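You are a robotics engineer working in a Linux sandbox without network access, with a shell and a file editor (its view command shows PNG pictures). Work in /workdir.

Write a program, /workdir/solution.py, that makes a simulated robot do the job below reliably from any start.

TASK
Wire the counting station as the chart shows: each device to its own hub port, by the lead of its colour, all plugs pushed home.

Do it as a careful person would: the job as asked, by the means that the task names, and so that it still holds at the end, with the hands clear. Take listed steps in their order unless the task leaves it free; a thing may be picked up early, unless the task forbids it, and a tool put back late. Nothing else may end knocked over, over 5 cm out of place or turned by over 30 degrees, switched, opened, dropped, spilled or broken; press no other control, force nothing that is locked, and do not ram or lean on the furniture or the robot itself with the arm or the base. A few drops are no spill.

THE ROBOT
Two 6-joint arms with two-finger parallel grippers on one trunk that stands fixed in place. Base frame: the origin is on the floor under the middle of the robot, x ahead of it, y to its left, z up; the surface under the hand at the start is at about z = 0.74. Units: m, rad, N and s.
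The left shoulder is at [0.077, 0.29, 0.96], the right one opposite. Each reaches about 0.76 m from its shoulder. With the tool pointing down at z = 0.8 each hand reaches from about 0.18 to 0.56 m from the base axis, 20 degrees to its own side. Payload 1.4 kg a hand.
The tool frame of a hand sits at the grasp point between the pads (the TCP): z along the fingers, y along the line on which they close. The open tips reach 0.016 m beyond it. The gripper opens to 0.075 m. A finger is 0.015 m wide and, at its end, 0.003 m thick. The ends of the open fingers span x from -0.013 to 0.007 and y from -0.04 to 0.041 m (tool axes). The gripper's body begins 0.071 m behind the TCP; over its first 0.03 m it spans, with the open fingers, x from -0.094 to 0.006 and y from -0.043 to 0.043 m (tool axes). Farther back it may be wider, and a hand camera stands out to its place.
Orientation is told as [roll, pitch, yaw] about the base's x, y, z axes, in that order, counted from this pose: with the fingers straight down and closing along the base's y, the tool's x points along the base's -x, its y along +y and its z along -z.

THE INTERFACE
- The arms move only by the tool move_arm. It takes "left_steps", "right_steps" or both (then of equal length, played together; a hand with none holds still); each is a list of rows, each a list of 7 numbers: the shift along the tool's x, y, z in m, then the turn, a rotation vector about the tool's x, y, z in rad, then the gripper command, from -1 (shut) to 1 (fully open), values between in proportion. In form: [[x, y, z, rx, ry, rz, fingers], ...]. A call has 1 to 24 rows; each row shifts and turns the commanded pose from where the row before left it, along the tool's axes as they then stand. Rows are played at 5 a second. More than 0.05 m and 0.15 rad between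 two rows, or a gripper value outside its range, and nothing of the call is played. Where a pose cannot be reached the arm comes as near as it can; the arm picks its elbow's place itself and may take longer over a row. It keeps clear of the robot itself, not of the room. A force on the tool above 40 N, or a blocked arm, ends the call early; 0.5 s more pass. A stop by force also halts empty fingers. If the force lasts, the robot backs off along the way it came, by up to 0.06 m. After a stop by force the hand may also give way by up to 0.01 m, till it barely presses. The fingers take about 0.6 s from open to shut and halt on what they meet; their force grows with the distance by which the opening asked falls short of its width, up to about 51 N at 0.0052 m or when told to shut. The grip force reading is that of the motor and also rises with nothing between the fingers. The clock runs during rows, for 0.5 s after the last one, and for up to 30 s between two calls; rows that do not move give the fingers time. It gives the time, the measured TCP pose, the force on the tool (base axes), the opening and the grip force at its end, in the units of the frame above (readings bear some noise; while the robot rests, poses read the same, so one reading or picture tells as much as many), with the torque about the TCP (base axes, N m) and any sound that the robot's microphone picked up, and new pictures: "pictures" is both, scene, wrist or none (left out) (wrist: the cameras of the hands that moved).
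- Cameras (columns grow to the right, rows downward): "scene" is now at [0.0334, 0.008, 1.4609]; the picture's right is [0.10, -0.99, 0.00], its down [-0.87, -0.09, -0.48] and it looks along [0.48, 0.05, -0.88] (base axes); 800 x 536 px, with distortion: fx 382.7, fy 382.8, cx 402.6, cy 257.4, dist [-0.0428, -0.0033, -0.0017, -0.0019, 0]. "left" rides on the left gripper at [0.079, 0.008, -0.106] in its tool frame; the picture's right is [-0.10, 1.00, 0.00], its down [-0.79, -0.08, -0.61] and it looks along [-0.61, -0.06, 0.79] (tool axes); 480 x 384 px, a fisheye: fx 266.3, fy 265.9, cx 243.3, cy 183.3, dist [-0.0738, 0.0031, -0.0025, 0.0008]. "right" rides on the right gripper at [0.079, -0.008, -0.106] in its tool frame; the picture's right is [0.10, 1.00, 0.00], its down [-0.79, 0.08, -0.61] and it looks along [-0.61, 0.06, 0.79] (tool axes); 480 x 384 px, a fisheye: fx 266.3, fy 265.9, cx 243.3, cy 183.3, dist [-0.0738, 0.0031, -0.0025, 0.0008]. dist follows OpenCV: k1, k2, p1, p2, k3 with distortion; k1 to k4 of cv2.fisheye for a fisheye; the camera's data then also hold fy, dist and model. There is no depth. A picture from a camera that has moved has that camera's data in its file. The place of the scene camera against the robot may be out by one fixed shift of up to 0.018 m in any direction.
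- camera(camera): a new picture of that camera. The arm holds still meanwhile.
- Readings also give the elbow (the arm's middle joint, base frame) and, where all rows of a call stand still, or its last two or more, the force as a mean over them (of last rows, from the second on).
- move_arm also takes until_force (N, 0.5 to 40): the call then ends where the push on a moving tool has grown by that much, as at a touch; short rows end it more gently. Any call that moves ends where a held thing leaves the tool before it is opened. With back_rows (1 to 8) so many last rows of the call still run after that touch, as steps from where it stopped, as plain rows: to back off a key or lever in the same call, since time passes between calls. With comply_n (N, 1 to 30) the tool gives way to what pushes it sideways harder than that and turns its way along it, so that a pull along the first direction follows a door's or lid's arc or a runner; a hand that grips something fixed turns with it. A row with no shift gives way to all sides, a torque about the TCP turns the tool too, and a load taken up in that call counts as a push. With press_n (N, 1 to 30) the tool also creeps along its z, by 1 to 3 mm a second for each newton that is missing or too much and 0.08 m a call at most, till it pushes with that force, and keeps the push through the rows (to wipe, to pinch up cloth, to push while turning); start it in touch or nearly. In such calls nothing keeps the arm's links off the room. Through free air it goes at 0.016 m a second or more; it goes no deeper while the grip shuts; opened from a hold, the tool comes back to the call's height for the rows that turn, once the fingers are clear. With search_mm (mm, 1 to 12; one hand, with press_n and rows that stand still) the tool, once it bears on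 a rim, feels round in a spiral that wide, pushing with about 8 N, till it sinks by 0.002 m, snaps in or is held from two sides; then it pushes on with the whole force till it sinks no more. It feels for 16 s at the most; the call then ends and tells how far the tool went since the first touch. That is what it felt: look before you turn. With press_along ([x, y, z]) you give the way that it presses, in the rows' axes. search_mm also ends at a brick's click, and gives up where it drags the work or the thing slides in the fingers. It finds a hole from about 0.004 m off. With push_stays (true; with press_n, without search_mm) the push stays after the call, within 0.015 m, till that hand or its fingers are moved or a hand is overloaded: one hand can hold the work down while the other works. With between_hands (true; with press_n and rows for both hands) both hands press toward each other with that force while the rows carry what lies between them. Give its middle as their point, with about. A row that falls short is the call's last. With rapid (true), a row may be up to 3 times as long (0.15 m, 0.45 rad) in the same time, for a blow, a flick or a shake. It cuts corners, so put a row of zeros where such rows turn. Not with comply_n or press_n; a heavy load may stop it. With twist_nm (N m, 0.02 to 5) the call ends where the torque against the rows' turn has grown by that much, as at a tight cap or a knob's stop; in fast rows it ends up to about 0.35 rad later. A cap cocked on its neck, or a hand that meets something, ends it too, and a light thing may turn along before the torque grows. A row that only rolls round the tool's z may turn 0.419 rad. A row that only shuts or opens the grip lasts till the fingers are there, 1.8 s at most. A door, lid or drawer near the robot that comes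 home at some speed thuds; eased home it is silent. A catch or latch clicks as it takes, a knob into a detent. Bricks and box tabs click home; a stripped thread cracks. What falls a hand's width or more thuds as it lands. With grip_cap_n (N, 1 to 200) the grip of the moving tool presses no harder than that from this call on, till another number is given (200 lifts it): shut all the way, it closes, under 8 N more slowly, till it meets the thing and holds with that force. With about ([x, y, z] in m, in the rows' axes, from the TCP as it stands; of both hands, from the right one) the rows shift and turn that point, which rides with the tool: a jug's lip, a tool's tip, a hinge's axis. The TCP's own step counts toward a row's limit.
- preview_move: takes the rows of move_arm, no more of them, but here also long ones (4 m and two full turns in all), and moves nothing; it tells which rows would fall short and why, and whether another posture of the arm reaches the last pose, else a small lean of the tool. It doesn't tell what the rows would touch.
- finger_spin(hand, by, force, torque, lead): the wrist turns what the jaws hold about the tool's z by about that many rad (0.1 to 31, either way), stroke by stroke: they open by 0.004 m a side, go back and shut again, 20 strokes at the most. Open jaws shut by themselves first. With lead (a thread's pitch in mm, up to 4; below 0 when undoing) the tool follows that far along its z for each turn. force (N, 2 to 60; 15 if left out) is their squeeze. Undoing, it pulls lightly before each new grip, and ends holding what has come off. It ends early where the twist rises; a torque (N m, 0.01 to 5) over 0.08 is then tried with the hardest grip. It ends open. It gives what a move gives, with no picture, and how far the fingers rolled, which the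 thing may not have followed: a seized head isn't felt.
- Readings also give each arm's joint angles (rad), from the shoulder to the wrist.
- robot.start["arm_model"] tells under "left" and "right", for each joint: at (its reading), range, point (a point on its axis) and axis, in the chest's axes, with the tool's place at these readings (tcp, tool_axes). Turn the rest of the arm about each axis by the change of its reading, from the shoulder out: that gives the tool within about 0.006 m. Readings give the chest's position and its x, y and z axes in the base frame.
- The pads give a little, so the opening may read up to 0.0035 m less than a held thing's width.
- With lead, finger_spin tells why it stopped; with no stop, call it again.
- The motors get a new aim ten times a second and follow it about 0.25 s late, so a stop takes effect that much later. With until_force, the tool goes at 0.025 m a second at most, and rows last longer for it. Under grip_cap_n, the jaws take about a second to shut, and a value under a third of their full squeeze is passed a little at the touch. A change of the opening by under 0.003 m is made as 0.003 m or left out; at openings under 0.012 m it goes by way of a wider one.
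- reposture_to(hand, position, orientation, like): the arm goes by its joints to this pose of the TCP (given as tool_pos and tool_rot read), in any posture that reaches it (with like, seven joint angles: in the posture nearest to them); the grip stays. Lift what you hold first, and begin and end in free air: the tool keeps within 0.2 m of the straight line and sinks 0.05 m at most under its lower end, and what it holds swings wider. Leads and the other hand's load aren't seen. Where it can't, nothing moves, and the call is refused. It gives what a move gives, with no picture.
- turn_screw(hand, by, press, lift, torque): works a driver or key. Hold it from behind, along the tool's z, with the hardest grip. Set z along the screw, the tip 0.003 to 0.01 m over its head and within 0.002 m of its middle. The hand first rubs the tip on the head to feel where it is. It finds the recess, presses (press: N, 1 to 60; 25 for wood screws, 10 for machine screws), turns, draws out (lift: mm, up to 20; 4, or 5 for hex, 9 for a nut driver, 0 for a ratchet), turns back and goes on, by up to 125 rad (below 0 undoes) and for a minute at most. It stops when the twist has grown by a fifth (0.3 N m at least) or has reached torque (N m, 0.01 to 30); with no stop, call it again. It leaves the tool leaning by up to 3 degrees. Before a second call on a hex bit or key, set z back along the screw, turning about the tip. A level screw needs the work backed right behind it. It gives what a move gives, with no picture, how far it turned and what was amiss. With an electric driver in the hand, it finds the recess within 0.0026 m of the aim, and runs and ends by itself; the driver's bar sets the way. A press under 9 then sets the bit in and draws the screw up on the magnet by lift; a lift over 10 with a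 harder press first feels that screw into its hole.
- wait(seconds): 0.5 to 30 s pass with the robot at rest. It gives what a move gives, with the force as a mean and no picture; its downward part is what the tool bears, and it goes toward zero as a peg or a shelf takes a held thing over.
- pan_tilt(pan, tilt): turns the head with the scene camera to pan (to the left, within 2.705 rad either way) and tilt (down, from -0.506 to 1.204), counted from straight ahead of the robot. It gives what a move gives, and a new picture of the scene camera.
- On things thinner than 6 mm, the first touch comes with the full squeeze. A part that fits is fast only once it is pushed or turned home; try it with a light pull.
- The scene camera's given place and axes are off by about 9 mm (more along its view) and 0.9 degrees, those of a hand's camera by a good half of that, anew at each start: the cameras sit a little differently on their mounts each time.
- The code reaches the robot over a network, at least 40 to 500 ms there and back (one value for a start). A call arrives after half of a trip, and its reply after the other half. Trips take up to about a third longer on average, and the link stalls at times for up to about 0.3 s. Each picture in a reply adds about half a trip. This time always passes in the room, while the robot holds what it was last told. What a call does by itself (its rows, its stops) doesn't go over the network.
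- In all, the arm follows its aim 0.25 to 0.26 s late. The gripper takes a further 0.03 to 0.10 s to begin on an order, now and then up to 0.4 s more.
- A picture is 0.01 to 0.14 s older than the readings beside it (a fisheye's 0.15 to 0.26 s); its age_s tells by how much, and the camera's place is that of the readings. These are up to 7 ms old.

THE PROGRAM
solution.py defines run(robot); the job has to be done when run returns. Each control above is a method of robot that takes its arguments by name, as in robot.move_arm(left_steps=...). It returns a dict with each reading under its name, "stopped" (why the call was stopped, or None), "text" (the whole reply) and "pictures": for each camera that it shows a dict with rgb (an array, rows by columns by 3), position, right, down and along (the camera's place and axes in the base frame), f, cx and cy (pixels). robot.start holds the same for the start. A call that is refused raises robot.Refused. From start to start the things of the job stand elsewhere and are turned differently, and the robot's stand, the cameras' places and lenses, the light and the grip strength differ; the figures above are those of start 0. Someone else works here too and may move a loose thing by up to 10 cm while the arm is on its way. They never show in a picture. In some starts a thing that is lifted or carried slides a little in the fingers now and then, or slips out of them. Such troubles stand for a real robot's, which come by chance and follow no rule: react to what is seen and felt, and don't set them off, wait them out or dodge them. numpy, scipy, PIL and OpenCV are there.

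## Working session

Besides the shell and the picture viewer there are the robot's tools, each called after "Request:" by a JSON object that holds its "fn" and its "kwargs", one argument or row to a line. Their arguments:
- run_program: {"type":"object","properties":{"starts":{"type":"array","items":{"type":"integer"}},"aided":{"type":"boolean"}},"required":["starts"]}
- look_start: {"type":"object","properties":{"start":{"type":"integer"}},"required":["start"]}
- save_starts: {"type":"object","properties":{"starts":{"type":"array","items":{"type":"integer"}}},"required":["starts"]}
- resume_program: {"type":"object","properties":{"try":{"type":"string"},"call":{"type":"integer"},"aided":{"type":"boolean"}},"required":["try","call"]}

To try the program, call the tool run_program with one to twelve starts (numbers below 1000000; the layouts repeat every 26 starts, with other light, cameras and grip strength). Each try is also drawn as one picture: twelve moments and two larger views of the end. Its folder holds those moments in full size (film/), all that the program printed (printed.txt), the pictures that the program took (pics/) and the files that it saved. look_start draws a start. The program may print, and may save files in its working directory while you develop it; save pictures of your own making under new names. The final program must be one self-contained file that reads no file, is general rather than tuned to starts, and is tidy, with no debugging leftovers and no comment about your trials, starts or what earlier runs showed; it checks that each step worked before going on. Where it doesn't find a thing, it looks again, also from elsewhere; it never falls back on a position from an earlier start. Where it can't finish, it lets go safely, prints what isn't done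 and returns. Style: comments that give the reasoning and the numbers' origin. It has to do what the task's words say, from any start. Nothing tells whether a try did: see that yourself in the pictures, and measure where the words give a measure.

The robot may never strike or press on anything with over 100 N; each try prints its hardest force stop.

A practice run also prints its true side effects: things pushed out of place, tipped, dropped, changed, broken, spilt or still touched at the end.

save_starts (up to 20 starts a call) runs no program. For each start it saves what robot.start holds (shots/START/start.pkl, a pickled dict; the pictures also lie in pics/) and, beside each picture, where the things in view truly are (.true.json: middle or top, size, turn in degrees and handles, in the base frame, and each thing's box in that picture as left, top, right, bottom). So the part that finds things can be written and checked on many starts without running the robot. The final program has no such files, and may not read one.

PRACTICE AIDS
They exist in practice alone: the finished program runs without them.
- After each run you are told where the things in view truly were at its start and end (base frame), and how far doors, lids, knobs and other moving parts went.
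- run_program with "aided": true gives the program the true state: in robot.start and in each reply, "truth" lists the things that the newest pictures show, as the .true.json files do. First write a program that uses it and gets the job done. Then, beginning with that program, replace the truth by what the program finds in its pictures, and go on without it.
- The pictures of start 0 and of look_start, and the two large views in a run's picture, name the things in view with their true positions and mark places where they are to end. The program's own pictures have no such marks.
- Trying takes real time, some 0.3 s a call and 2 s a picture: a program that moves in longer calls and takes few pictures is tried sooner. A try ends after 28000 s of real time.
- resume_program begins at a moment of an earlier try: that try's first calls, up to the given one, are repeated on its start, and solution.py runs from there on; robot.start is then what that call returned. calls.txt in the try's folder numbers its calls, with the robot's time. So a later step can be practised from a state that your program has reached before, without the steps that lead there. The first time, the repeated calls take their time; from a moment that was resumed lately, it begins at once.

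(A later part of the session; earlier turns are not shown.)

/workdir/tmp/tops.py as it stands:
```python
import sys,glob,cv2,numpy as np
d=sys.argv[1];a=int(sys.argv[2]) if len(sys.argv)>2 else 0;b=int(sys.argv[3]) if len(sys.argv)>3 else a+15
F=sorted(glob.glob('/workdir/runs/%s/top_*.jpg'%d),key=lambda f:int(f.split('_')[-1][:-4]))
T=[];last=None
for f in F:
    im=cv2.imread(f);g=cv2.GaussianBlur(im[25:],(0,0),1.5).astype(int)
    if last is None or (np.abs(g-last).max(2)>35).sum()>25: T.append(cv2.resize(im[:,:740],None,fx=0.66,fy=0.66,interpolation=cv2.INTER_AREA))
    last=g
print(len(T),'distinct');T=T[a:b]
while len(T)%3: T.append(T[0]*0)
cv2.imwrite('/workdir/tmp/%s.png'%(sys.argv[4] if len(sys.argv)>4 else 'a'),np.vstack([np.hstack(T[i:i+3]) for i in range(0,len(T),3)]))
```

```bash
cd /workdir; cat dev/p4_hold.py
```

```text
# ---------------------------------------------------------------------------
# Taking a plug, carrying it and pushing it home
# ---------------------------------------------------------------------------
FINGER_ROOM = 0.013     # opening beyond a plug's width: more than the aim's error, less than a neighbour's gap
PAD_GIVE = 0.001        # by this much the opening reads less than a held plug's width
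HELD_AT = -0.019        # the rear third is held, so that the fingers stay off the device when the plug is home
MOST_ROLL = 0.4         # rolled any more, the hand's upper finger would close above a lying plug
ON_EDGE = 0.95          # a plug that is rolled further than this is taken by its broad faces
TRAIL_Z = 0.085         # over the plugs that are home, yet so low that a cable cannot fall on a device
LANE_X = -0.095         # from here back, the hand passes all devices at that height
PUSHES = (12, 20, 27, 32)       # N; plugs need 6 to 24 N by their kind, and get little more than it takes
HOME_GAP = 0.0018       # a plug that is home is flush; one that waits at its catch stands out by 3 mm


def port_frame(port):
    return shift(0, PORTS[port][1], PORT_Z)


def surroundings(view, port, colour):
    """The pixels where a plug at this port has no outline: its label, and the plugs and cables beside it."""
    canvas = np.zeros(view.value.shape, np.float32)
    corners = np.array(list(product([0], (-0.5, 0.5), (-0.5, 0.5)))) * [0, *LABEL_SIZE]
    paint(canvas, view.project(corners + [0, PORTS[port][1], LABEL_Z]))
    return np.max([canvas] + [mask for other, mask in view.masks.items() if other != colour], axis=0)


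def widened(mask, pixels=2):
    return cv2.dilate(mask, np.ones((2 * pixels + 1,) * 2))


class Grasp:
    """A way to take a plug by its sides. Only a hand that leans back over the cable can plug it in."""

    def __init__(self, arm, pitch, reverse=False):
        self.arm, self.pitch, self.reverse = arm, pitch, reverse

    def roll(self, plug):
        """Pads are too rough to set a rolled plug straight, so the hand rolls with it."""
        roll = plug.roll - np.copysign(np.pi / 2, plug.roll) * (abs(plug.roll) > ON_EDGE)
        return np.clip(roll, -MOST_ROLL, MOST_ROLL) if abs(roll) > 0.07 else 0

    def opening(self, plug):
        return min(plug.shape.extent(plug.roll - self.roll(plug)) + FINGER_ROOM, OPEN_WIDTH)

    def tool(self, plug):
        """The tool's pose, with the fingers' ends 1 mm over the level of the plug's underside."""
        axes = (euler(self.roll(plug), tilt(plug.frame), heading(plug.frame))
                @ hand_axes(0, self.pitch, np.pi * self.reverse))
        end = apply(plug.frame, [-0.013 if self.reverse else -0.016 if plug.kind == "pair" else HELD_AT, 0, 0])
        underside = 0 if end[2] < 0.02 else end[2] - plug.shape.height / 2
        end[2] = underside + 0.001 + abs(np.sin(self.roll(plug))) * self.opening(plug) / 2
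        return pose(axes, end - axes @ FINGER_END)

    def carried(self, plug, frame):
        """The tool's pose once it has carried the plug to this one."""
        return frame @ inverse(plug.frame) @ self.tool(plug)

    def fits(self, plug, boxes, room=0.005, carried_to=None):
        """Whether the hand has room and reach at the plug, or with the plug once that is carried to a pose."""
        tool = self.tool(plug) if carried_to is None else self.carried(plug, carried_to)
        return (self.arm.clearance(tool, self.opening(plug), boxes) > room
                and self.arm.reaches(tool, shift(0, 0, 0.05) @ tool))


class Hold:
    """A plug that a hand closes on."""

    def __init__(self, grasp, plug):
        self.arm, self.plug, self.grasp = grasp.arm, plug, grasp
        self.held = None        # the plug's frame in the tool's
        self.aim = np.zeros(3)  # what friction and sag take from a move at the port, added to the next one
        self.run_up = None      # joint turns from just before the port to where a peck starts
        self.port = self.witness = None     # where it is being plugged in, and the other arm, which watches that

    def tool(self, frame):
        return frame @ inverse(self.held)

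    def check(self):
        if self.arm.width < 0.004:
            raise Trouble("the plug slipped out")

    # -- taking and laying down ---------------------------------------------
    def take(self):
        """From a hover to fingers shut on a lying plug. Each look corrects what the last move missed."""
        arm = self.arm
        goal = self.grasp.tool(self.plug)
        for _ in range(4):
            arm.opening = self.grasp.opening(self.plug)
            arm.move(shift(0, 0, 0.014) @ goal, speed=0.1)
            arm.settle(shift(0, 0, 0.014) @ goal, 0.002, 2)
            # Aimed 2 mm too deep, the fingers' ends surely come down on the table.
            view = arm.look(arm.nudge(0, 0, -0.016, 0.04, picture=True))
            self.plug = self.plug.fit_lying(view, 0.0025, widened(arm.finger_mask(view), 1))
            if self.plug.match < 0.35:
                raise Trouble("the plug is not between the fingers")
            goal = self.grasp.tool(self.plug)
            miss = euler(0, 0, -heading(self.plug.frame)) @ (apply(arm.pose, FINGER_END) - apply(goal, FINGER_END))
            askew = euler(0, 0, -heading(self.plug.frame)) @ rotvec(arm.pose[:3, :3] @ goal[:3, :3].T)
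            if abs(miss[0]) < 0.003 and abs(miss[1]) < 0.0045 and miss[2] < 0.0035 and abs(askew[0]) < 0.1:
                return self.close()
            arm.nudge(0, 0, 0.035, 0.08)
        raise Trouble("the fingers do not come down beside the plug")

    def take_in_port(self):
        """The same for a plug that sticks in its port."""
        goal = self.grasp.tool(self.plug)
        self.arm.move(shift(0, 0, 0.014) @ goal, speed=0.1)
        self.arm.settle(shift(0, 0, 0.014) @ goal, 0.002, 2)
        self.arm.nudge(0, 0, -0.014, 0.04)
        self.arm.settle(goal, 0.001, 3)
        self.close()

    def close(self):
        """Closing pads centre the plug and turn its length along them."""
        arm, held = self.arm, inverse(self.arm.pose) @ self.plug.frame
        arm.squeeze = LIGHT_GRIP
        arm.grip(0, rest=6)
        self.check()
        if self.plug.kind != "pair":    # squeezed hard, two plugs would ride up on each other
            if arm.width > np.hypot(self.plug.shape.width, self.plug.shape.height) + 0.001:
                raise Trouble("the fingers hold more than the plug")
            arm.squeeze = FIRM_GRIP
            arm.grip(0, rest=2)
        along = unit(held[:3, 0] * [1, 0, 1])
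        across = [0, np.sign(held[1, 1]), 0] if self.flush else unit(np.cross(held[:3, 2], along))
        middle = self.plug.shape.middle
        self.held = pose(np.c_[along, across, np.cross(along, across)], apply(held, middle) * [1, 0, 1]) @ shift(*-middle)

    @property
    def flush(self):
        """Whether the opening is the plug's width. Held by its corners, or with a cable, it is wider."""
        return -0.0012 < self.arm.width + PAD_GIVE - self.plug.shape.width < 0.0009

    def carry(self, goal, height, lane=True, run_in=(0, 0, 0)):
        """Take the tool up to a height, across (if asked, first back from the devices) and down to this pose."""
        arm = self.arm
        arm.local = np.eye(4)
        up = arm.highest(arm.pose, height)
        out = shift(min(0, LANE_X - up[0, 3]), 0, 0) @ up
        over = arm.highest(shift(*-np.array(run_in)) @ goal, height)
        arm.move(up, *[out][:lane and arm.reaches(out, margin=0.04)],
                 over if arm.reaches(over, margin=0.04) else arm.highest(goal, height), speed=0.12)
        self.check()
        arm.move(goal, speed=0.1)
        self.check()

    def lay(self):
        """Down until a finger's end is on the table, and let go."""
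        arm = self.arm
        arm.touch_down()
        if self.plug.kind != "pair" or arm.width < 0.022:
            return self.let_go()
        pair = self.plug.squeezed(arm.pose @ self.held)
        arm.grip(arm.width + FINGER_ROOM, rest=2)
        view = arm.look(arm.nudge(0, 0, 0.035, 0.08, picture=True))
        seen = pair.fit_lying(view, 0.003, arm.finger_mask(view))
        self.part(seen if seen.match > 0.6 and seen.tidy else pair)

    def let_go(self):
        self.arm.grip(min(self.arm.width + FINGER_ROOM, OPEN_WIDTH), rest=2, may_stop=True)
        self.arm.nudge(0, 0, 0.035, 0.06)

    def part(self, pair):
        """Friction keeps two laid plugs together. Shut fingers go down between their cables and open a gap."""
        arm = self.arm
        between = np.mean([apply(plug.frame, [-BODY - CONE - 0.004, 0, 0]) for plug in pair.plugs], axis=0)
        above = shift(*([*between[:2], 0.014] - apply(arm.pose, FINGER_END))) @ arm.pose
        arm.opening, arm.squeeze = 0, FIRM_GRIP
        arm.move(shift(0, 0, 0.015) @ above, above, speed=0.06, rest=1)
        arm.settle(above, 0.0015, 3)
        arm.touch_down()
        # Pushed at the back only, the plugs would just turn their noses together; so on between the bodies.
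        arm.grip(0.013, rest=2)
        arm.nudge(*0.026 * pair.frame[:3, 0], 0.04)
        self.let_go()

    # -- plugging in --------------------------------------------------------
    def measure(self, reply):
        """Where the plug is now. The own camera places the hand; the other sees from the side how the plug has slid."""
        def covered(view):
            return np.maximum(self.plug.silhouette(view, 5), widened(self.arm.finger_mask(view)))

        self.check()
        self.plug.frame = self.arm.pose @ self.held
        self.arm.look(reply, lambda view: self.plug.silhouette(view, 5))
        self.plug.frame = self.arm.pose @ self.held
        view = self.witness.look(hidden=covered)
        hidden = widened(np.maximum(self.arm.finger_mask(view), surroundings(view, self.port, self.plug.colour)), 1)

        def trial(x, z, angle):
            pads = self.plug.frame @ shift(HELD_AT, 0, 0) @ pose(turn([0, angle, 0]), [x, 0, z])
            return (self.plug.moved(pads @ shift(-HELD_AT, 0, 0))
                    .fit(view, [0.002, 0.0001, 0.002, 0.002, 0.08, 0.002], (3, 2, 2), pads, hidden))

        plug = trial(0, 0, 0)
        # In deep shadow there is little outline to fit; the plug then counts as held more or less as before.
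        trust = np.clip((plug.match - 0.45) / 0.35, 0, 1)
        if plug.match < 0.7:
            slid = max((trial(*slide) for slide in product((0, -0.005, 0.005), (0, -0.004, 0.004), (0, -0.25, 0.25))),
                       key=lambda other: other.match)
            if slid.match > max(0.65, plug.match + 0.15):
                plug, trust = slid, 1
        plug.frame = self.plug.frame @ twist_pose(trust * pose_twist(inverse(self.plug.frame) @ plug.frame))
        self.plug, self.held = plug, inverse(self.arm.pose) @ plug.frame

    @property
    def tip(self):
        """The end of the plug's tip, counted from the middle of the port's mouth."""
        return apply(inverse(port_frame(self.port)) @ self.plug.frame, [self.plug.shape.tip, 0, 0])

    def joints(self, x, y=0.0, z=0.0, force=0.0):
        """The joint commands that bring the tip to this place, straight along the port, and push."""
        length = self.plug.shape.tip
        joints = self.arm.joints_for(self.tool(shift(*(self.aim + [x - length, y, z])) @ port_frame(self.port)))
        return joints + self.arm.wind_up(joints, apply(self.held, [length, 0, 0]), [force, 0, 0])

    def go(self, way, speeds, picture=True):
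        arm = self.arm
        rows = arm.rows_to([arm.chain(joints)[0] for joints in way], speeds)
        return arm.play(rows + [np.zeros(6)], picture, may_stop=True)

    def peck(self, y, z):
        """Draw back, come in slowly and press with some 9 N, which takes a tip that is in the mouth a little way in."""
        near = self.joints(-0.003, y, z)
        self.measure(self.go([self.joints(-0.01, y, z), near + self.run_up, near + self.run_up, near,
                              self.joints(0.004, y, z, 1), self.joints(0.004, y, z, 6)],
                             [0.09, 0.06, 0.06, 0.025, 0.015, 0.05]))

    @property
    def snapped(self):
        return "snap" in " ".join(self.arm.sounds)

    def push(self):
        """Push ever harder until the plug snaps in. False if it only sits on the rim."""
        for force in PUSHES:
            if self.snapped:
                return True
            depth = self.tip[0]
            hard = self.joints(depth + 0.002, force=force)
            reply = self.go([hard, hard, self.joints(depth, force=3)], 0.07)
            if not self.snapped:
                self.measure(reply)
                if self.tip[0] < 0.0025:
                    return False
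        if self.snapped or self.tip[0] > self.plug.shape.tip - HOME_GAP:
            return True
        raise Trouble("the plug jams")

    def insert(self, port, witness, boxes):
        """Find the port by pecks, each aimed by pictures of the last, and push the plug home."""
        self.port, self.witness = port, witness
        self.arm.sounds.clear()
        self.measure(None)
        if self.arm.clearance(self.tool(port_frame(port)), self.arm.width, boxes) < -0.003:
            raise Trouble("the plug has tipped in the fingers")
        # If every joint comes in from the same side each time, its friction leaves the same error each time.
        near = self.joints(-0.003)
        turns = self.joints(-0.018) - near
        self.run_up = np.copysign(np.maximum(np.abs(turns), FRICTION_SPAN), turns)
        if self.tip[0] < -0.002:
            self.measure(self.go([near + self.run_up] * 2 + [near], [0.06, 0.06, 0.025]))
            self.aim[1:] -= 0.8 * self.tip[1:]
        # The mouth catches a tip within about 1 mm. Each miss makes the port less likely to be just there.
        spots = np.array(list(product(np.arange(-6, 7), repeat=2))) * 0.0005
        odds = (1 + ((spots / 0.001) ** 2).sum(1)) ** -2
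        spot, blocked = None, 0
        for count in range(1, 17):
            # A tip that seems to be on the rim is pushed now and then too, since its depth may be misread.
            if self.tip[0] > (0.001 if count % 4 else -0.002) and self.push():
                # Slack first: joints that are still wound up would jerk the opening fingers into the device.
                self.go([self.joints(self.plug.shape.tip)], 0.05, picture=False)
                return self.let_go()
            if spot is not None:
                self.aim[1:] -= 0.6 * np.clip(self.tip[1:] - spot, -0.004, 0.004)
                odds *= 1 - 0.7 * np.exp(-((spots - self.tip[1:]) ** 2).sum(1) / 0.001 ** 2)
            spot = spots[odds.argmax()]
            self.peck(*spot)
            blocked += self.tip[0] < -0.004
            if blocked == 3:
                raise Trouble("something is in the way at the port")
        raise Trouble("the tip does not find the port")
```

```bash
cd /workdir; sed -n 1,260p dev/p5_job.py
```

```text
# ---------------------------------------------------------------------------
# The job
# ---------------------------------------------------------------------------
TABLE_AREA = (-0.26, 0.14, -0.62, 0.62)     # where leads are looked for: all that lies before the chart
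TABLE_EDGE = -0.195     # 1 cm short of the table's front edge
NARROW = 0.011          # a finger does not get between two plugs that lie closer than this
ROUNDS = 3
MOST_BEND = 0.9         # a plug that is laid down further round from its cable's pull flips when it is let go
TIP_OVER = 0.8          # a plug on edge falls over from 0.5 to 0.7 rad on, by its kind
SPRING_BACK = 0.7       # else it turns back by about this share of that angle
CALIBRATION_POSES = [   # x, y, z, pitch, yaw for the left hand: they show labels and move every joint
    (-0.13, 0.14, 0.13, -0.5, -0.2), (-0.13, 0.22, 0.07, -0.55, -0.9), (-0.07, 0.05, 0.05, -0.65, 0),
    (-0.12, 0, 0.06, -0.4, 0.8), (-0.11, 0.06, 0.11, -0.1, 0)]
SPARE_POSES = [(-0.15, y, 0.1, -0.2, 0) for y in (0.1, 0.2, 0.02, 0.3, 0.15, 0.25)]


class Lead:
    def __init__(self, colour, ports):
        self.colour = colour
        self.hub, self.device = sorted(ports, key=lambda port: PORTS[port][0] != "hub")
        self.ports = [self.hub, self.device]
        self.side = np.sign(PORTS[self.device][1])
        # Every cable is 0.10 to 0.13 m longer than the way between its ports.
        self.length = abs(PORTS[self.hub][1] - PORTS[self.device][1]) + 0.12
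        self.long = self.length > 0.3
        self.cells = np.zeros((0, 2))   # where the head camera last saw its colour on the table
        self.loose = []                 # and its plugs there
        self.staged = False             # whether it lies as well as a carry by both plugs can make it
        self.tipping = 1                # the way that a plug on edge is tipped over next
        self.wrong = []                 # readings of plugs that the fingers or a closer look disproved


class Job:
    def __init__(self, robot):
        self.robot = robot
        self.arms = [Arm(robot, "left"), Arm(robot, "right")]
        self.station, self.view, self.hold, self.leads = None, None, None, []
        self.plugged = {}       # the plugs that are in their ports, home or not, as last seen
        self.home = set()       # the ports whose plug was pushed home and has been flush at every look since

    # -- looking ------------------------------------------------------------
    def prepare(self):
        """Find the station, and learn each arm's errors from its labels."""
        for arm in self.arms:
            arm.opening = OPEN_WIDTH
            arm.park()
        for head in (None, (0, 1.0), (0.3, 1.0), (-0.3, 1.0), (0, 0.75)):
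            reply = self.robot.pan_tilt(pan=head[0], tilt=head[1]) if head else self.robot.camera(camera="scene")
            self.view = View(reply["pictures"]["scene"])
            self.station = find_station(self.view)
            if self.station:
                break
        else:
            raise Trouble("the station is not in sight")
        self.leads = [Lead(colour, [port for port, own in enumerate(self.station.colours) if own == colour])
                      for colour in COLOURS]
        for arm in self.arms:
            arm.station, arm.base = self.station, inverse(self.station.frame)
            for count, (x, y, z, pitch, yaw) in enumerate(CALIBRATION_POSES + SPARE_POSES):
                if count >= len(CALIBRATION_POSES) and arm.fingertip_pixels() is not None:
                    break
                arm.local = np.eye(4)
                goal = pose(hand_axes(0, pitch, yaw * arm.sign), [x, y * arm.sign, z])
                arm.note_fingertips(arm.look(arm.move(goal, picture=True)))
            arm.park()

    def survey(self):
        """A head picture with both arms out of the way."""
        if any("pop" in sound for arm in self.arms for sound in arm.sounds):    # a plug has come out somewhere
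            self.inspect_all()
        self.clear_hands()
        view = View(self.robot.camera(camera="scene")["pictures"]["scene"])
        view.pose, self.view = self.view.pose, view
        free = 1 - device_mask(view)
        for lead in self.leads:
            # A cable is two pixels wide here and pales by the blur; specks of grain are shorter than it.
            _, parts, sizes, _ = cv2.connectedComponentsWithStats((view.tints[lead.colour] * free > 0.7).astype(np.uint8))
            pixels = np.argwhere((parts > 0) & (sizes[parts, cv2.CC_STAT_AREA] > 12))[:, ::-1]
            cells = view.on_level(pixels, 0.004)[:, :2] if len(pixels) else np.zeros((0, 2))
            lead.cells = cells[np.all((cells > TABLE_AREA[::2]) & (cells < TABLE_AREA[1::2]), axis=1)]

    def look_down(self, x, y):
        """A picture from a hand that points down. It is finer than the head's and also shows what is beside the devices."""
        arm = self.engage(self.arms_for(y)[0])
        arm.opening = OPEN_WIDTH
        poses = [pose(hand_axes(0, pitch, 0), [x + 0.1 * pitch, y, SAFE_Z]) for pitch in (0, -0.1, -0.2, -0.35)]
        view = arm.look(arm.travel(next((goal for goal in poses if arm.reaches(goal, margin=0.04)), poses[-1]), picture=True))
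        return view, arm.finger_mask(view)

    def seated(self, view, hidden, port):
        """The plug that this picture shows in the port, or None."""
        colour = self.station.colours[port]
        hidden = widened(np.maximum(hidden, surroundings(view, port, colour)), 1)
        plug = max((Plug(colour, PORTS[port][2], shift(-gap, 0, 0) @ port_frame(port))
                    .fit(view, [0.003, 0.0003, 0.0002, 0.02, 0.01, 0.02], (3, 2, 2), hidden=hidden)
                    for gap in (0, 0.003, 0.006, 0.009)), key=lambda plug: plug.match + 10 * plug.frame[0, 3])
        return plug if plug.match > 0.45 else None

    def inspect(self, *ports):
        """See from above which of these neighbouring ports hold a plug, and whether it is still flush."""
        middle, seen, flush = np.mean([PORTS[port][1] for port in ports]), {}, set()
        for x, y in ((-0.04, 0), (-0.05, 0.06), (-0.05, -0.06)):
            view, hidden = self.look_down(x, middle + y)
            for port in set(ports) - flush:
                plug = self.seated(view, hidden, port)
                if plug:
                    seen[port] = plug
                    # A round plug has next to no shoulder, so its outline tells its depth less well.
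                    if -plug.frame[0, 3] < HOME_GAP * (2 if plug.shape.round else 1):
                        flush.add(port)
            if flush >= self.home & set(ports):
                break
        self.home -= set(ports) - flush
        self.plugged = {**{port: plug for port, plug in self.plugged.items() if port not in ports}, **seen}

    def inspect_all(self):
        for arm in self.arms:
            arm.sounds.clear()
        for port in range(0, len(PORTS), 2):
            self.inspect(port, port + 1)

    def loose_plugs(self, lead, view, hidden=0, area=TABLE_AREA):
        """The lead's plugs that lie in an area of this picture, by their ports."""
        hidden = np.maximum(hidden, device_mask(view))
        for plug in self.plugged.values():
            hidden = np.maximum(hidden, plug.silhouette(view, 2))
        ports = [port for port in lead.ports if port not in self.plugged]
        kinds = [PORTS[port][2] for port in ports]
        readings = [plug for plug in search(view, lead.colour, kinds, hidden, area)
                    if not any(plug.kind == other.kind and np.linalg.norm(plug.middle - other.middle) < 0.012
                               for other in lead.wrong)]
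        return dict(zip(ports, share_out(readings, kinds).values()))

    def seek(self, lead, y):
        return self.loose_plugs(lead, *self.look_down(-0.07, y), (*TABLE_AREA[:2], y - 0.16, y + 0.16))

    def find(self, lead, *ports):
        """The plugs for these ports, from the head picture or else from closer by."""
        plugs = self.loose_plugs(lead, self.view)
        near = np.median(lead.cells[:, 1]) if len(lead.cells) else PORTS[ports[0]][1]
        for y in sorted((0.45, 0.27, 0.09, -0.09, -0.27, -0.45), key=lambda y: abs(y - near)):
            if not all(plugs[port] for port in ports):
                plugs = self.seek(lead, y)
        if not all(plugs[port] for port in ports):
            lead.wrong.clear()
            raise Trouble("a plug is not in sight")
        lead.loose = [plug for plug in plugs.values() if plug]
        return [plugs[port] for port in ports]

    def other(self, arm):
        return self.arms[arm is self.arms[0]]

    def engage(self, arm):
        self.other(arm).park()
        return arm

    # -- planning -----------------------------------------------------------
    def boxes(self, but=None):
        """What the hand has to keep clear of: the devices and the plugs in them."""
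        plugs = [(-BODY - CONE, 0, PORTS[port][1] - 0.009, PORTS[port][1] + 0.009, PORT_Z + 0.006)
                 for port in self.plugged if port != but]
        return np.array([*DEVICES, *plugs])

    def arms_for(self, *ys):
        return self.arms if sum(ys) > 0 else self.arms[::-1]

    def grasps(self, plug, y=0.0):
        """All ways to take a plug or a pair; first those of the hand that is nearer to it and to this y."""
        grasps = [Grasp(arm, pitch, reverse) for pitch in (-0.3, -0.6, 0) for reverse in (False, True)
                  for arm in self.arms_for(plug.middle[1], y)]
        return [grasp for grasp in grasps if grasp.fits(plug, self.boxes())]

    def plugging_grasps(self, plug, port):
        """The grasps with which this plug could be pushed home."""
        grasps = [Grasp(arm, pitch) for arm in self.arms_for(plug.middle[1], PORTS[port][1])
                  for pitch in (-0.7, -0.75, -0.6, -0.5)]
        return [grasp for grasp in grasps if abs(plug.roll) < MOST_ROLL + 0.05
                and grasp.fits(plug, self.boxes(port), 0.002, port_frame(port))]

    def direct_grasp(self, plug, port, room=0.005):
        """One of those with which it can also be taken, or None."""
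        return next((grasp for grasp in self.plugging_grasps(plug, port)
                     if grasp.fits(plug, self.boxes(port), room)), None)

    def clutter(self, lead, plug):
        """All that lies on the table but for this plug and its cable."""
        return cKDTree(np.concatenate(
            [other.cells for other in self.leads if other is not lead] + [[[1.0, 0]]]
            + [mate.footprint / 1000 for mate in lead.loose if mate.kind != plug.kind]))

    def within_length(self, lead, place):
        """Whether the cable reaches this place without tugging at a plug that is in its port."""
        return all(np.hypot(place[0] + BODY + CONE, place[1] - PORTS[port][1]) < lead.length - 0.05
                   for port in lead.ports if port in self.plugged)

    def spots(self, lead, plug):
        """Places to lay a plug down at, the best first, each with the heading that the plug will come to rest in."""
        taken = self.clutter(lead, plug)
        behind, boxes, spots = apply(plug.frame, [-0.13, 0, 0]), self.boxes(), []
        for x, y in product((-0.07, -0.09, -0.11, -0.13), np.arange(-0.45, 0.46, 0.015)):
            drawn = np.array([x, y]) - behind[:2]
            pull = np.arctan2(drawn[1], drawn[0])
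            for bend in np.linspace(-MOST_BEND, MOST_BEND, 9):
                spot = lying(plug.colour, plug.kind, (x, y), pull + bend)
                cover = apply(spot.frame, np.outer(np.arange(0.01, -0.06, -0.015), [1, 0, 0]))
                if not self.within_length(lead, cover[-1]):
                    continue
                gaps = np.minimum(taken.query(cover[:, :2])[0], box_gaps(cover, boxes))
                rest = wrap(pull + (1 - SPRING_BACK) * bend)
                cost = (np.maximum(0, 0.03 - gaps).sum() + 0.3 * np.linalg.norm(spot.middle - plug.middle)
                        + max(0, 0.11 - np.linalg.norm(drawn))      # a cable can be drawn but not pushed
                        + 0.03 * abs(rest) + 0.02 * bend ** 2)
                spots.append((cost, len(spots), spot, rest, wrap(pull - heading(plug.frame)) + bend))
        return [entry[2:] for entry in sorted(spots)[:500]]

    def detour(self, lead, plug, port):
        """A grasp, and the tool's pose at a free spot from which the plug can then be taken for plugging in."""
        boxes, spots = self.boxes(), self.spots(lead, plug)
        later = self.plugging_grasps(lying(plug.colour, plug.kind, plug.middle, 0), port)
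        # The hand rolls a plug level, or one on edge past its tipping point: the other way if that did not last.
        rolls = [0] if abs(plug.roll) < ON_EDGE else [plug.roll + TIP_OVER * lead.tipping * way for way in (1, -1)]
        grasps = [(grasp, hand_angles(grasp.tool(plug))[2]) for grasp in self.grasps(plug)]
        # Best with room for a swing of 17 degrees either way; at the least, a step in the right direction.
        for roll, swings in product(rolls, ((-0.3, 0.3), (0,), ())) if grasps else ():
            for spot, rest, turned in spots:
                spot = lying(plug.colour, plug.kind, spot.middle, heading(spot.frame), roll)
                # The hand has to go round the way that the cable does, or it winds the cable up.
                grasp = next((grasp for grasp, yaw in grasps if abs(yaw + turned) < np.pi
                              and grasp.fits(plug, boxes, carried_to=spot.frame)), None)
                laid = (lying(plug.colour, plug.kind, spot.middle, rest + swing) for swing in swings)
                if grasp and all(any(next_grasp.fits(way, boxes) for next_grasp in later) for way in laid):
                    return grasp, grasp.carried(plug, spot.frame)
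        raise Trouble("no grasp reaches the plug")

    # -- acting -------------------------------------------------------------
    def fetch(self, lead, port, plug):
        """Take a loose plug. Returns the spot to lay it at, or None if it can go straight into its port."""
        for _ in range(4):
            grasp, spot = self.direct_grasp(plug, port), None
            if not grasp:
                grasp, spot = self.detour(lead, plug, port)
            arm = self.engage(grasp.arm)
            arm.opening = grasp.opening(plug)
            seen = plug.found_again(arm.look(arm.travel(shift(0, 0, 0.05) @ grasp.tool(plug), picture=True)))
            if seen.match < 0.55:
                seen = self.seek(lead, np.clip(plug.middle[1], -0.45, 0.45))[port]
                if not seen:
                    lead.wrong.append(plug)
                    raise Trouble("the plug is not where it was seen")
                plug = seen
                continue
            planned, plug = plug, seen
            if (grasp.fits(plug, self.boxes(), 0.001) and abs(np.sin(plug.roll - planned.roll)) < MOST_ROLL
                    and np.linalg.norm(plug.middle - planned.middle) < 0.02):
                break
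        else:
            raise Trouble("the looks at the plug do not agree")
        self.hold = hold = Hold(grasp, plug)
```

```bash
cd /workdir; sed -n 260,500p dev/p5_job.py; cat dev/harness.py; cat tmp/stub.py; cat tmp/res.sh
```

```text
        self.hold = hold = Hold(grasp, plug)
        hold.take()
        hold.check()
        if spot is None and not hold.flush:
            if abs(arm.width + PAD_GIVE - SHAPES[PORTS[sum(lead.ports) - port][2]].width) < 0.0008:
                lead.wrong.append(plug)     # it is the lead's other plug
            raise Trouble(f"the fingers hold {1000 * arm.width:.1f} mm, which is not the plug's width")
        lead.wrong.clear()
        if abs(plug.roll) > ON_EDGE:
            lead.tipping *= -1
        return spot

    def way_to(self, goal):
        """The height for carrying one plug, and whether by the lane. Low is best: lifted, it twists its lead over."""
        low, high = sorted((goal[1, 3], self.hold.arm.pose[1, 3]))
        crossing = any(low - 0.02 < PORTS[port][1] < high + 0.02 for port in self.plugged)
        return (TRAIL_Z, True) if crossing else (PORT_Z + 0.014, False)

    def lay_at(self, spot):
        self.hold.carry(shift(0, 0, 0.015) @ spot, *self.way_to(spot))
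        self.hold.lay()
        self.hold = None

    def watch(self, arm, port):
        """Bring this hand to where its camera sees the port from the side, over the cables and clear of the other hand."""
        arm.opening = 0.02
        for gap, pitch, yaw in product((0.135, 0.16), (-0.75, -0.5), (1.2, 1.0, 0.8)):
            axes = hand_axes(0, pitch, -yaw * arm.sign)
            end = np.array([-0.025 - gap / np.tan(yaw), PORTS[port][1] + gap * arm.sign, 0.08])
            goal = pose(axes, end - axes @ FINGER_END)
            if arm.reaches(goal) and arm.clearance(goal, arm.opening, self.boxes()) > 0.01:
                try:
                    arm.travel(goal, 0.11, rest=1)
                    return arm
                except Trouble:     # the robot keeps its arms further apart than that
                    continue
        raise Trouble("the other hand cannot watch the port")

    def plug_in(self, port):
        """Push the held plug home, and see that it stays when the hand is off."""
        witness = self.watch(self.other(self.hold.arm), port)
        self.plugged.pop(port, None)
        self.hold.insert(port, witness, self.boxes())
        self.plugged[port], self.hold = self.hold.plug, None
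        self.home.add(port)
        witness.park()
        self.inspect(port)

    def connect(self, lead, port):
        """One step towards having this plug home: turn it the right way, plug it in, or push it the last bit."""
        if port in self.plugged:
            plug = self.plugged[port]
            grasp = self.direct_grasp(plug, port, 0.001)
            if not grasp:
                raise Trouble("no grasp reaches the plug in its port")
            self.engage(grasp.arm).opening = grasp.opening(plug)
            grasp.arm.look(grasp.arm.travel(shift(0, 0, 0.05) @ grasp.tool(plug), picture=True))
            self.hold = Hold(grasp, plug)
            self.hold.take_in_port()
            return self.plug_in(port)
        plug, = self.find(lead, port)
        pair = Pair(lead.loose) if len(lead.loose) == 2 else None
        if pair and pair.tidy and pair.gap < NARROW:
            return self.separate(pair)
        spot = self.fetch(lead, port, plug)
        if spot is not None:
            return self.lay_at(spot)
        goal = self.hold.tool(shift(-0.018 - self.hold.plug.shape.tip, 0, 0) @ port_frame(port))
        self.hold.carry(goal, *self.way_to(goal))
        self.plug_in(port)

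    def bay(self, lead):
        """The y at which a lead is laid out: its first plug then goes straight in, and leaves room at the second."""
        return PORTS[lead.device][1] + 0.034 if lead.long else PORTS[lead.hub][1] - 0.034

    def crowding(self, lead, frame):
        """How much of other leads lies where this one would, with its plugs at that frame."""
        x, y, _ = apply(inverse(frame), np.concatenate(
            [np.pad(other.cells, ((0, 0), (0, 1))) for other in self.leads if other is not lead])).T
        return np.count_nonzero((np.abs(y) < 0.048) & (x < 0.03) & (x > (-0.07 if lead.long else -0.15)))

    def berth(self, lead, pair, yaw):
        """The frame to lay a pair at: its bay if that is free, else a free place outside the other short lead's."""
        def frame(y):
            return pose(euler(0, 0, yaw), [-0.05 - 0.045 * abs(np.sin(yaw)), y, 0.005]) @ shift(BODY / 2, 0, 0)

        bays = [self.bay(other) for other in self.leads if other is not lead and not other.long]
        places = [y for y in self.bay(lead) + np.arange(-0.4, 0.401, 0.01)
                  if abs(y) < 0.4 and all(abs(y - bay) > 0.1 for bay in bays) and (y * lead.side > 0 or not lead.long)]
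        return frame(min(places, key=lambda y: abs(y - self.bay(lead)) + 0.02 * self.crowding(lead, frame(y))))

    def hover(self, grasp, pair):
        """Bring the hand over a pair, and look at it from there."""
        arm = self.engage(grasp.arm)
        arm.opening = grasp.opening(pair)
        pair = pair.found_again(arm.look(arm.travel(shift(0, 0, 0.05) @ grasp.tool(pair), picture=True)))
        if pair.match < 0.55 or not pair.tidy or not grasp.fits(pair, self.boxes(), 0.001):
            raise Trouble("the lead is not where it was seen")
        self.hold = Hold(grasp, pair)
        return pair

    def separate(self, pair):
        grasps = self.grasps(pair)
        if not grasps:
            raise Trouble("no grasp reaches the lead")
        pair = self.hover(grasps[0], pair)
        self.hold.part(pair)
        self.hold = None

    def lay_out(self, lead):
        """Carry a whole lead by both plugs to its bay, facing the devices as nearly as a hand can turn it."""
        pair, boxes = Pair(self.find(lead, *lead.ports)), self.boxes()
        if not pair.tidy:
            lead.staged = True
            return
        grasps = self.grasps(pair, self.bay(lead))
        # A long lead lies aslant, with its loop to the outside: the table is not deep enough for it.
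        for yaw in -lead.side * np.arange(0.5 * lead.long, 1.9, 0.1):
            berth = self.berth(lead, pair, yaw)
            grasp = next((grasp for grasp in grasps if grasp.fits(pair, boxes, carried_to=berth)), None)
            if grasp:
                break
        else:
            raise Trouble("no grasp reaches the lead")
        twist = pose_twist(inverse(berth) @ pair.frame)
        if np.linalg.norm(twist[:2]) < 0.025 and abs(twist[5]) < 0.35:
            lead.staged = True
            return
        goal = grasp.carried(pair, berth)
        self.hover(grasp, pair)
        self.hold.take()
        # The loop hangs clear of the table on the way, and is then drawn out behind the plugs.
        height, run_in = (0.2, 0.07) if lead.long and abs(twist[5]) > 1.2 else (0.1, 0.04)
        self.hold.carry(shift(0, 0, 0.012) @ goal, height, run_in=run_in * berth[:3, 0])
        self.hold.lay()
        self.hold = None

    def slide(self, lead, port):
        """Shut fingers press on a plug that they do not get round, and slide it into the open."""
        plug, = self.find(lead, port)
        taken = self.clutter(lead, plug)
        places = [np.array([x, y]) for x in (-0.09, -0.12) for y in plug.middle[1] + np.arange(-0.12, 0.121, 0.02)
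                  if abs(y) < 0.44 and self.within_length(lead, [x, y])]
        place = min(places, default=plug.middle[:2] * [0, 1] + [-0.1, 0], key=lambda place: (
            0.2 * abs(np.linalg.norm(place - plug.middle[:2]) - 0.08) - min(0.04, taken.query(place)[0])))

        def tool(axes, middle):
            return pose(axes, middle * [1, 1, 2] - axes @ FINGER_END)

        for pitch, yaw, arm in product((-0.4, -0.7, -0.8, -0.85, 0), (0, 0.6, -0.6, 1.2, -1.2), self.arms_for(plug.middle[1])):
            ends = [tool(hand_axes(0, pitch, yaw), middle) for middle in (plug.middle, np.r_[place, plug.middle[2]])]
            if all(arm.clearance(end, 0, self.boxes()) > 0.002 and arm.reaches(end, shift(0, 0, 0.05) @ end) for end in ends):
                break
        else:
            raise Trouble("no finger reaches the plug")
        self.engage(arm).opening = 0.04
        seen = plug.found_again(arm.look(arm.travel(shift(-0.02, 0, 0.05) @ ends[0], picture=True)))
        if seen.match < 0.55:
            raise Trouble("the plug is not where it was seen")
        above = shift(0, 0, 0.008) @ tool(ends[0][:3, :3], seen.middle)
        arm.opening, arm.squeeze = 0, FIRM_GRIP
        arm.move(shift(0, 0, 0.03) @ above, above, speed=0.06)
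        arm.settle(above, 0.0015, 3)
        arm.touch_down(2 * seen.middle[2])
        arm.nudge(0, 0, -0.008, 0.04)       # the soft joints make some 4 N of this
        arm.nudge(*(place - seen.middle[:2]), 0, 0.04)
        arm.nudge(0, 0, 0.04, 0.08)
        lead.wrong.clear()

    def let_go(self):
        """After trouble: set down what a hand holds."""
        hold, self.hold = self.hold, None
        if not hold:
            return
        arm = hold.arm
        self.other(arm).park()
        if arm.opening == 0 and arm.width > 0.004 and apply(arm.pose, FINGER_END)[2] > 0.012:
            arm.nudge(min(0, -0.09 - arm.pose[0, 3]), 0, 0, 0.05)
            hold.lay()
        else:
            hold.let_go()

    def clear_hands(self):
        self.let_go()
        for arm in self.arms:
            arm.park()

    def attempt(self, lead, step, *arguments):
        """Do a step on a fresh head picture; whether it went through."""
        try:
            self.let_go()
            self.survey()
            step(lead, *arguments)
            return True
        except (Trouble, self.robot.Refused) as trouble:
            print(f"{lead.colour} lead: {trouble}")
            return False

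    def stage(self, lead):
        """A wrist turns too little for a long lead to get there in one carry."""
        lead.staged = any(port in self.plugged for port in lead.ports)
        for _ in range(4):
            if not lead.staged:
                self.attempt(lead, self.lay_out)

    def wire(self, lead):
        """The plug that lies before its port goes in first; the other's long way then leaves no end loose."""
        for port in lead.ports[::-1] if lead.long else lead.ports:
            troubles = 0
            for _ in range(9):
                if port in self.home:
                    break
                # What failed twice will fail again, unless the plug comes to lie differently.
                if troubles == 2 and port not in self.plugged:
                    self.attempt(lead, self.slide, port)
                    troubles = 0
                troubles += not self.attempt(lead, self.connect, port)

    def work(self):
        self.survey()
        # The short leads lie on each other's side, so the first may have to wait beside its bay for the second.
        first, second = sorted((lead for lead in self.leads if not lead.long),
                               key=lambda lead: self.crowding(lead, shift(-0.036, self.bay(lead), 0)))
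        for _ in range(ROUNDS):
            for lead in (first, second, first):
                self.stage(lead)
            for lead in sorted(self.leads, key=lambda lead: lead.long):
                if lead.long:
                    self.stage(lead)
                self.wire(lead)
            self.let_go()
            self.inspect_all()
            if len(self.home) == len(PORTS):
                break
        self.survey()
import resource,sys,pickle,time,traceback,os
sys.path.insert(0,'/workdir/dev')
import sol
from sol import *
np.set_printoptions(linewidth=200,suppress=True)
sys.stdout=open('log.txt','w',buffering=1) if '/runs/' in os.getcwd() else sys.stdout
REC=[];G=dict(verb=1,calls=0,t=0,job=None,img=0,truth=None)
def show(P): return '%s %s'%((P[:3,3]*1000).round(1),np.degrees(hand_angles(P)).round(1))
def showp(P): return '%s %s'%((P[:3,3]*1000).round(1),np.degrees(Rotation.from_matrix(P[:3,:3]).as_euler('xyz')).round(1))
def desc(p): return 'None' if p is None else '%s %s%s(%4.0f,%4.0f,%4.0f) s%.0f f%.2f m%.2f'%(p.colour,p.kind,'^%.0f'%np.degrees(p.roll) if abs(p.roll)>0.07 else '',*(p.middle[:2]*1000),np.degrees(heading(p.frame)),p.score,p.fill,p.match)
def say(*a): print('%4d %5.0f'%(G['calls'],G['t']),*a,flush=True)
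class Spy:
    def __init__(s,r): s.r=r;s.start=r.start;s.Refused=r.Refused
    def __getattr__(s,k):
        f=getattr(s.r,k)
        def g(**kw):
            if G['calls']>G.get('limit',520): raise SystemExit
            r=f(**kw);G['calls']+=1;G['t']=r.get('t',G['t'])
            if r.get('stopped') or r.get('heard') or 'out of reach' in r['text']: say('   !',k,r.get('stopped'),r.get('heard'),[l for l in r['text'].split('\n') if 'reach' in l or ': ' not in l])
            if 'truth' in r and r['truth']: G['truth']=r['truth']
            return r
        return g
def wrapm(cls,name,after=None,before=None):
    f=getattr(cls,name)
    def g(self,*a,**k):
        if before: before(self,*a,**k)
        r=f(self,*a,**k)
        if after: after(self,r,*a,**k)
        return r
    setattr(cls,name,g)
def overlay(view,plugs,name,centre=None,Z=4,W=130,H=110,pts=None):
    u=view.project(plugs[0].middle if centre is None else centre)
    x0,y0=int(u[0]-W/2),int(u[1]-H/2)
    im=cv2.getRectSubPix(view.lens['rgb'],(W,H),(float(np.clip(x0+(W-1)/2,0,479)),float(np.clip(y0+(H-1)/2,0,383))))
    im=cv2.resize(im[:,:,::-1],None,fx=Z,fy=Z,interpolation=cv2.INTER_CUBIC)
    f=lambda px:((px-[x0,y0]+0.5)*Z-0.5)
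    for p in plugs:
        for q in f(p.outline(view)[1]): cv2.circle(im,tuple(np.round(q).astype(int)),1,(255,255,255),-1)
        m=view.project(apply(p.frame,p.shape.metal));cv2.polylines(im,[np.round(f(m[hull(m)])).astype(np.int32)],True,(255,0,255),1)
    if pts is not None:
        for q in f(view.project(pts)): cv2.circle(im,tuple(np.round(q).astype(int)),2,(0,255,255),-1)
    im=np.ascontiguousarray(im[::-1,::-1]) if view.lens['model']=='fisheye' else im
    cv2.putText(im,'%d c%d %s'%(G['img'],G['calls'],name),(5,18),0,0.6,(0,255,255),2)
    cv2.imwrite('ov_%03d_%03d.jpg'%(G['calls'],G['img']),im);G['img']+=1
def topview(view,name):
    y,x=np.meshgrid(np.arange(0.58,-0.6,-0.0015),np.arange(0.14,-0.27,-0.0015))
    u=view.project(np.stack([x,y,0*x+0.004],-1)).astype(np.float32)
    im=cv2.remap(view.lens['rgb'],u[...,0],u[...,1],cv2.INTER_CUBIC)[:,:,::-1].copy()
    cv2.putText(im,name,(5,18),0,0.6,(0,255,255),2)
    return im
def a_look(arm,v,*a,**k):
    G['view']=v
    REC.append(dict(kind='look',call=G['calls'],side=arm.side,lens={k:x for k,x in v.lens.items() if k!='rgb'},pose=v.pose.copy(),tool=arm.pose,mount=arm.mount,marks=v.marks,joints=arm.joints,read=arm.read,command=arm.command))
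wrapm(Arm,'look',a_look)
def a_play(arm,r,*a,**k):
    G['F']=arm.base[:3,:3]@r[arm.side+'_force']
    if G['verb']>1: say('     ',arm.side[0],show(arm.pose),'lag',((arm.read[:3,3]-arm.command[:3,3])*1000).round(1),'F',G['F'].round(1),'w',arm.width)
wrapm(Arm,'play',a_play)
def checkpoint(job):
    r=job.robot;job.robot=None
    for a in job.arms: a.robot=None
    pickle.dump((job,G['calls']),open('cp_%03d.pkl'%G['calls'],'wb'))
    job.robot=r
    for a in job.arms: a.robot=r
def slim(v):
    v.rgb=v.value=v.tints=v.masks=None
def a_survey(job,r):
    say('SURVEY home',sorted(job.home))
    cv2.imwrite('top_%03d.jpg'%G['calls'],topview(job.view,'call %d'%G['calls']))
    keep=job.view;import copy;job.view=copy.copy(keep);slim(job.view)
    for a in job.arms: slim(a.eye)
    checkpoint(job);job.view=keep
wrapm(Job,'survey',a_survey)
wrapm(Job,'loose_plugs',lambda j,r,l,v,*a:(say('  sees',v.lens['model'][:4],*map(desc,r.values())),[overlay(v,[p for p in r.values() if p],'hover',Z=2,W=260,H=220) for _ in [0] if v.lens['model']=='fisheye' and any(r.values())]))
wrapm(Pair,'found_again',lambda p,r,v,*a:say('  pair',desc(r),'w %.1f gap %.1f'%(r.shape.width*1000,r.gap*1000),r.tidy))
wrapm(Hold,'part',None,lambda h,p:(say('  part',*map(desc,p.plugs),'gap %.1f'%(p.gap*1000)),overlay(G['view'],p.plugs,'part')))
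wrapm(Plug,'found_again',lambda p,r,v,*a:(say('  hover',desc(r),'tilt %.0f'%np.degrees(tilt(r.frame)),'off',((r.middle-p.middle)*1000).round(1),'marks',v.marks),overlay(v,[r],'hover')))
wrapm(Hold,'carry',None,lambda h,g,*a,**k:say('  carry',h.arm.side,h.plug.kind,show(g),a))
wrapm(Job,'detour',lambda j,r,*a,**k:say('  detour',r[0].arm.side,'pitch',r[0].pitch,'rev',r[0].reverse,'->',show(r[1])))
wrapm(Job,'slide',lambda j,r,*a:say('  slid'))
wrapm(Hold,'take',lambda h,r:(say('  took',h.arm.side,'pitch',h.grasp.pitch,desc(h.plug),'w %.1f'%(h.arm.width*1000),'held',showp(h.held),'end in plug',(apply(inverse(h.held),FINGER_END)*1000).round(1)),overlay(G['view'],getattr(h.plug,'plugs',[h.plug]),'take')))
def a_measure(h,r,*a):
    v=G['view'];e=apply(inverse(port_frame(h.port))@h.plug.frame,[h.plug.shape.tip,0,0])
    say('    tip',h.plug.kind,(e*1000).round(1),'rpy',np.degrees(Rotation.from_matrix(h.plug.frame[:3,:3]).as_euler('xyz')).round(1),'m%.2f'%h.plug.match,'end',(apply(inverse(h.held),FINGER_END)*1000).round(1)[::2],'p%.1f'%np.degrees(Rotation.from_matrix(h.held[:3,:3]).as_euler('xyz'))[1],'F',G['F'].round(0),'marks',v.marks)
    REC[-1].update(plug=(h.plug.colour,h.plug.kind,h.plug.frame.copy()),holder=h.arm.pose,port=h.port,width=h.arm.width)
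    overlay(v,[h.plug],'tip',pts=apply(port_frame(h.port),[[0,0,0]]),Z=6,W=86,H=73)
wrapm(Hold,'measure',a_measure)
def a_insp(j,p,v,hid,port):
    say('  inspect',port,'none' if p is None else 'x %.1f m%.2f'%(p.frame[0,3]*1000,p.match),'marks',v.marks)
    overlay(v,[p or Plug(j.station.colours[port],PORTS[port][2],port_frame(port))],'inspect',Z=6,W=86,H=73)
wrapm(Job,'seated',a_insp)
def a_prep(job,r):
    for a in job.arms: say('cal',a.side,len(a.sightings),a.fingertip_pixels() is not None,np.degrees(a.errors[:6]).round(1))
    say('station',showp(job.station.frame))
wrapm(Job,'prepare',a_prep)
def start(robot,cp=None):
    spy=Spy(robot)
    if cp:
        job,G['calls']=pickle.load(open(cp,'rb'));job.robot=spy;job.__dict__.setdefault('home',set(job.plugged))
        for a in job.arms: a.robot=spy;a.__dict__.setdefault('squeeze',14)
    else:
        job=Job(spy);job.prepare()
    G['job']=job
    return job
def finish():
    pickle.dump(REC,open('rec.pkl','wb'))
    say('END home',sorted(G['job'].home) if G['job'] else None,'cpu %.0f'%time.process_time(),'MB',resource.getrusage(0).ru_maxrss//1000)
import sys; sys.path.insert(0,'/workdir/dev')
from harness import *
def run(robot):
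    try:
        job=start(robot)
        job.work()
    finally:
        finish()
#!/bin/bash
# res.sh RUN CALL "code"
cat > /workdir/solution.py <<EOF
import sys; sys.path.insert(0,'/workdir/dev')
from harness import *
def run(robot):
    try:
        job=start(robot,'/workdir/runs/$1/cp_$(printf %03d $2).pkl');L={l.colour:l for l in job.leads}
        $3
    finally: finish()
EOF
```

```bash
cd /workdir; ls runs/031_start0 runs/031_start0/film runs/031_start0/pics | head -90; sed -n 1,30p runs/031_start0/calls.txt | cut -c1-250; python3 tmp/tops.py 031_start0
```

```text
runs/031_start0:
calls.txt
cp_338.pkl
cp_347.pkl
cp_348.pkl
cp_349.pkl
cp_358.pkl
cp_359.pkl
cp_360.pkl
cp_369.pkl
cp_370.pkl
cp_371.pkl
cp_381.pkl
cp_382.pkl
cp_383.pkl
cp_392.pkl
cp_393.pkl
film
film.png
log.txt
ov_339_000.jpg
ov_350_001.jpg
ov_361_002.jpg
ov_372_003.jpg
ov_384_004.jpg
pics
printed.txt
rec.pkl
solution.py
top_338.jpg
top_347.jpg
top_348.jpg
top_349.jpg
top_358.jpg
top_359.jpg
top_360.jpg
top_369.jpg
top_370.jpg
top_371.jpg
top_381.jpg
top_382.jpg
top_383.jpg
top_392.jpg
top_393.jpg

runs/031_start0/film:
00_665s.png
01_665s.png
02_680s.png
03_683s.png
04_699s.png
05_702s.png
06_718s.png
07_720s.png
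08_737s.png
09_739s.png
10_755s.png
11_757s.png

runs/031_start0/pics:
386_scene.json
386_scene.png
387_scene.json
387_scene.png
388_left.json
388_left.png
396_scene.json
396_scene.png
397_scene.json
397_scene.png
398_scene.json
398_scene.png
399_left.json
399_left.png
407_scene.json
407_scene.png
408_scene.json
408_scene.png
409_scene.json
409_scene.png
410_left.json
410_left.png
418_scene.json
418_scene.png
419_scene.json
419_scene.png
420_scene.json
420_scene.png
421_left.json
421_left.png
1 2.6 s move_arm
2 3.4 s reposture_to
3 6.1 s move_arm
4 6.9 s reposture_to
5 7.0 s camera
6 10.3 s move_arm
7 12.6 s move_arm
8 15.1 s move_arm
9 17.4 s move_arm
10 19.8 s move_arm
11 23.1 s move_arm
12 23.9 s reposture_to
13 27.1 s move_arm
14 29.0 s move_arm
15 31.6 s move_arm
16 34.0 s move_arm
17 36.4 s move_arm
18 39.6 s move_arm
19 40.5 s reposture_to
20 40.6 s camera
21 40.9 s camera
22 46.8 s move_arm
23 48.3 s move_arm
24 49.1 s move_arm
25 50.5 s move_arm
26 57.4 s move_arm
27 62.5 s move_arm
28 64.2 s move_arm
29 65.2 s move_arm
30 66.4 s move_arm
3 distinct
```

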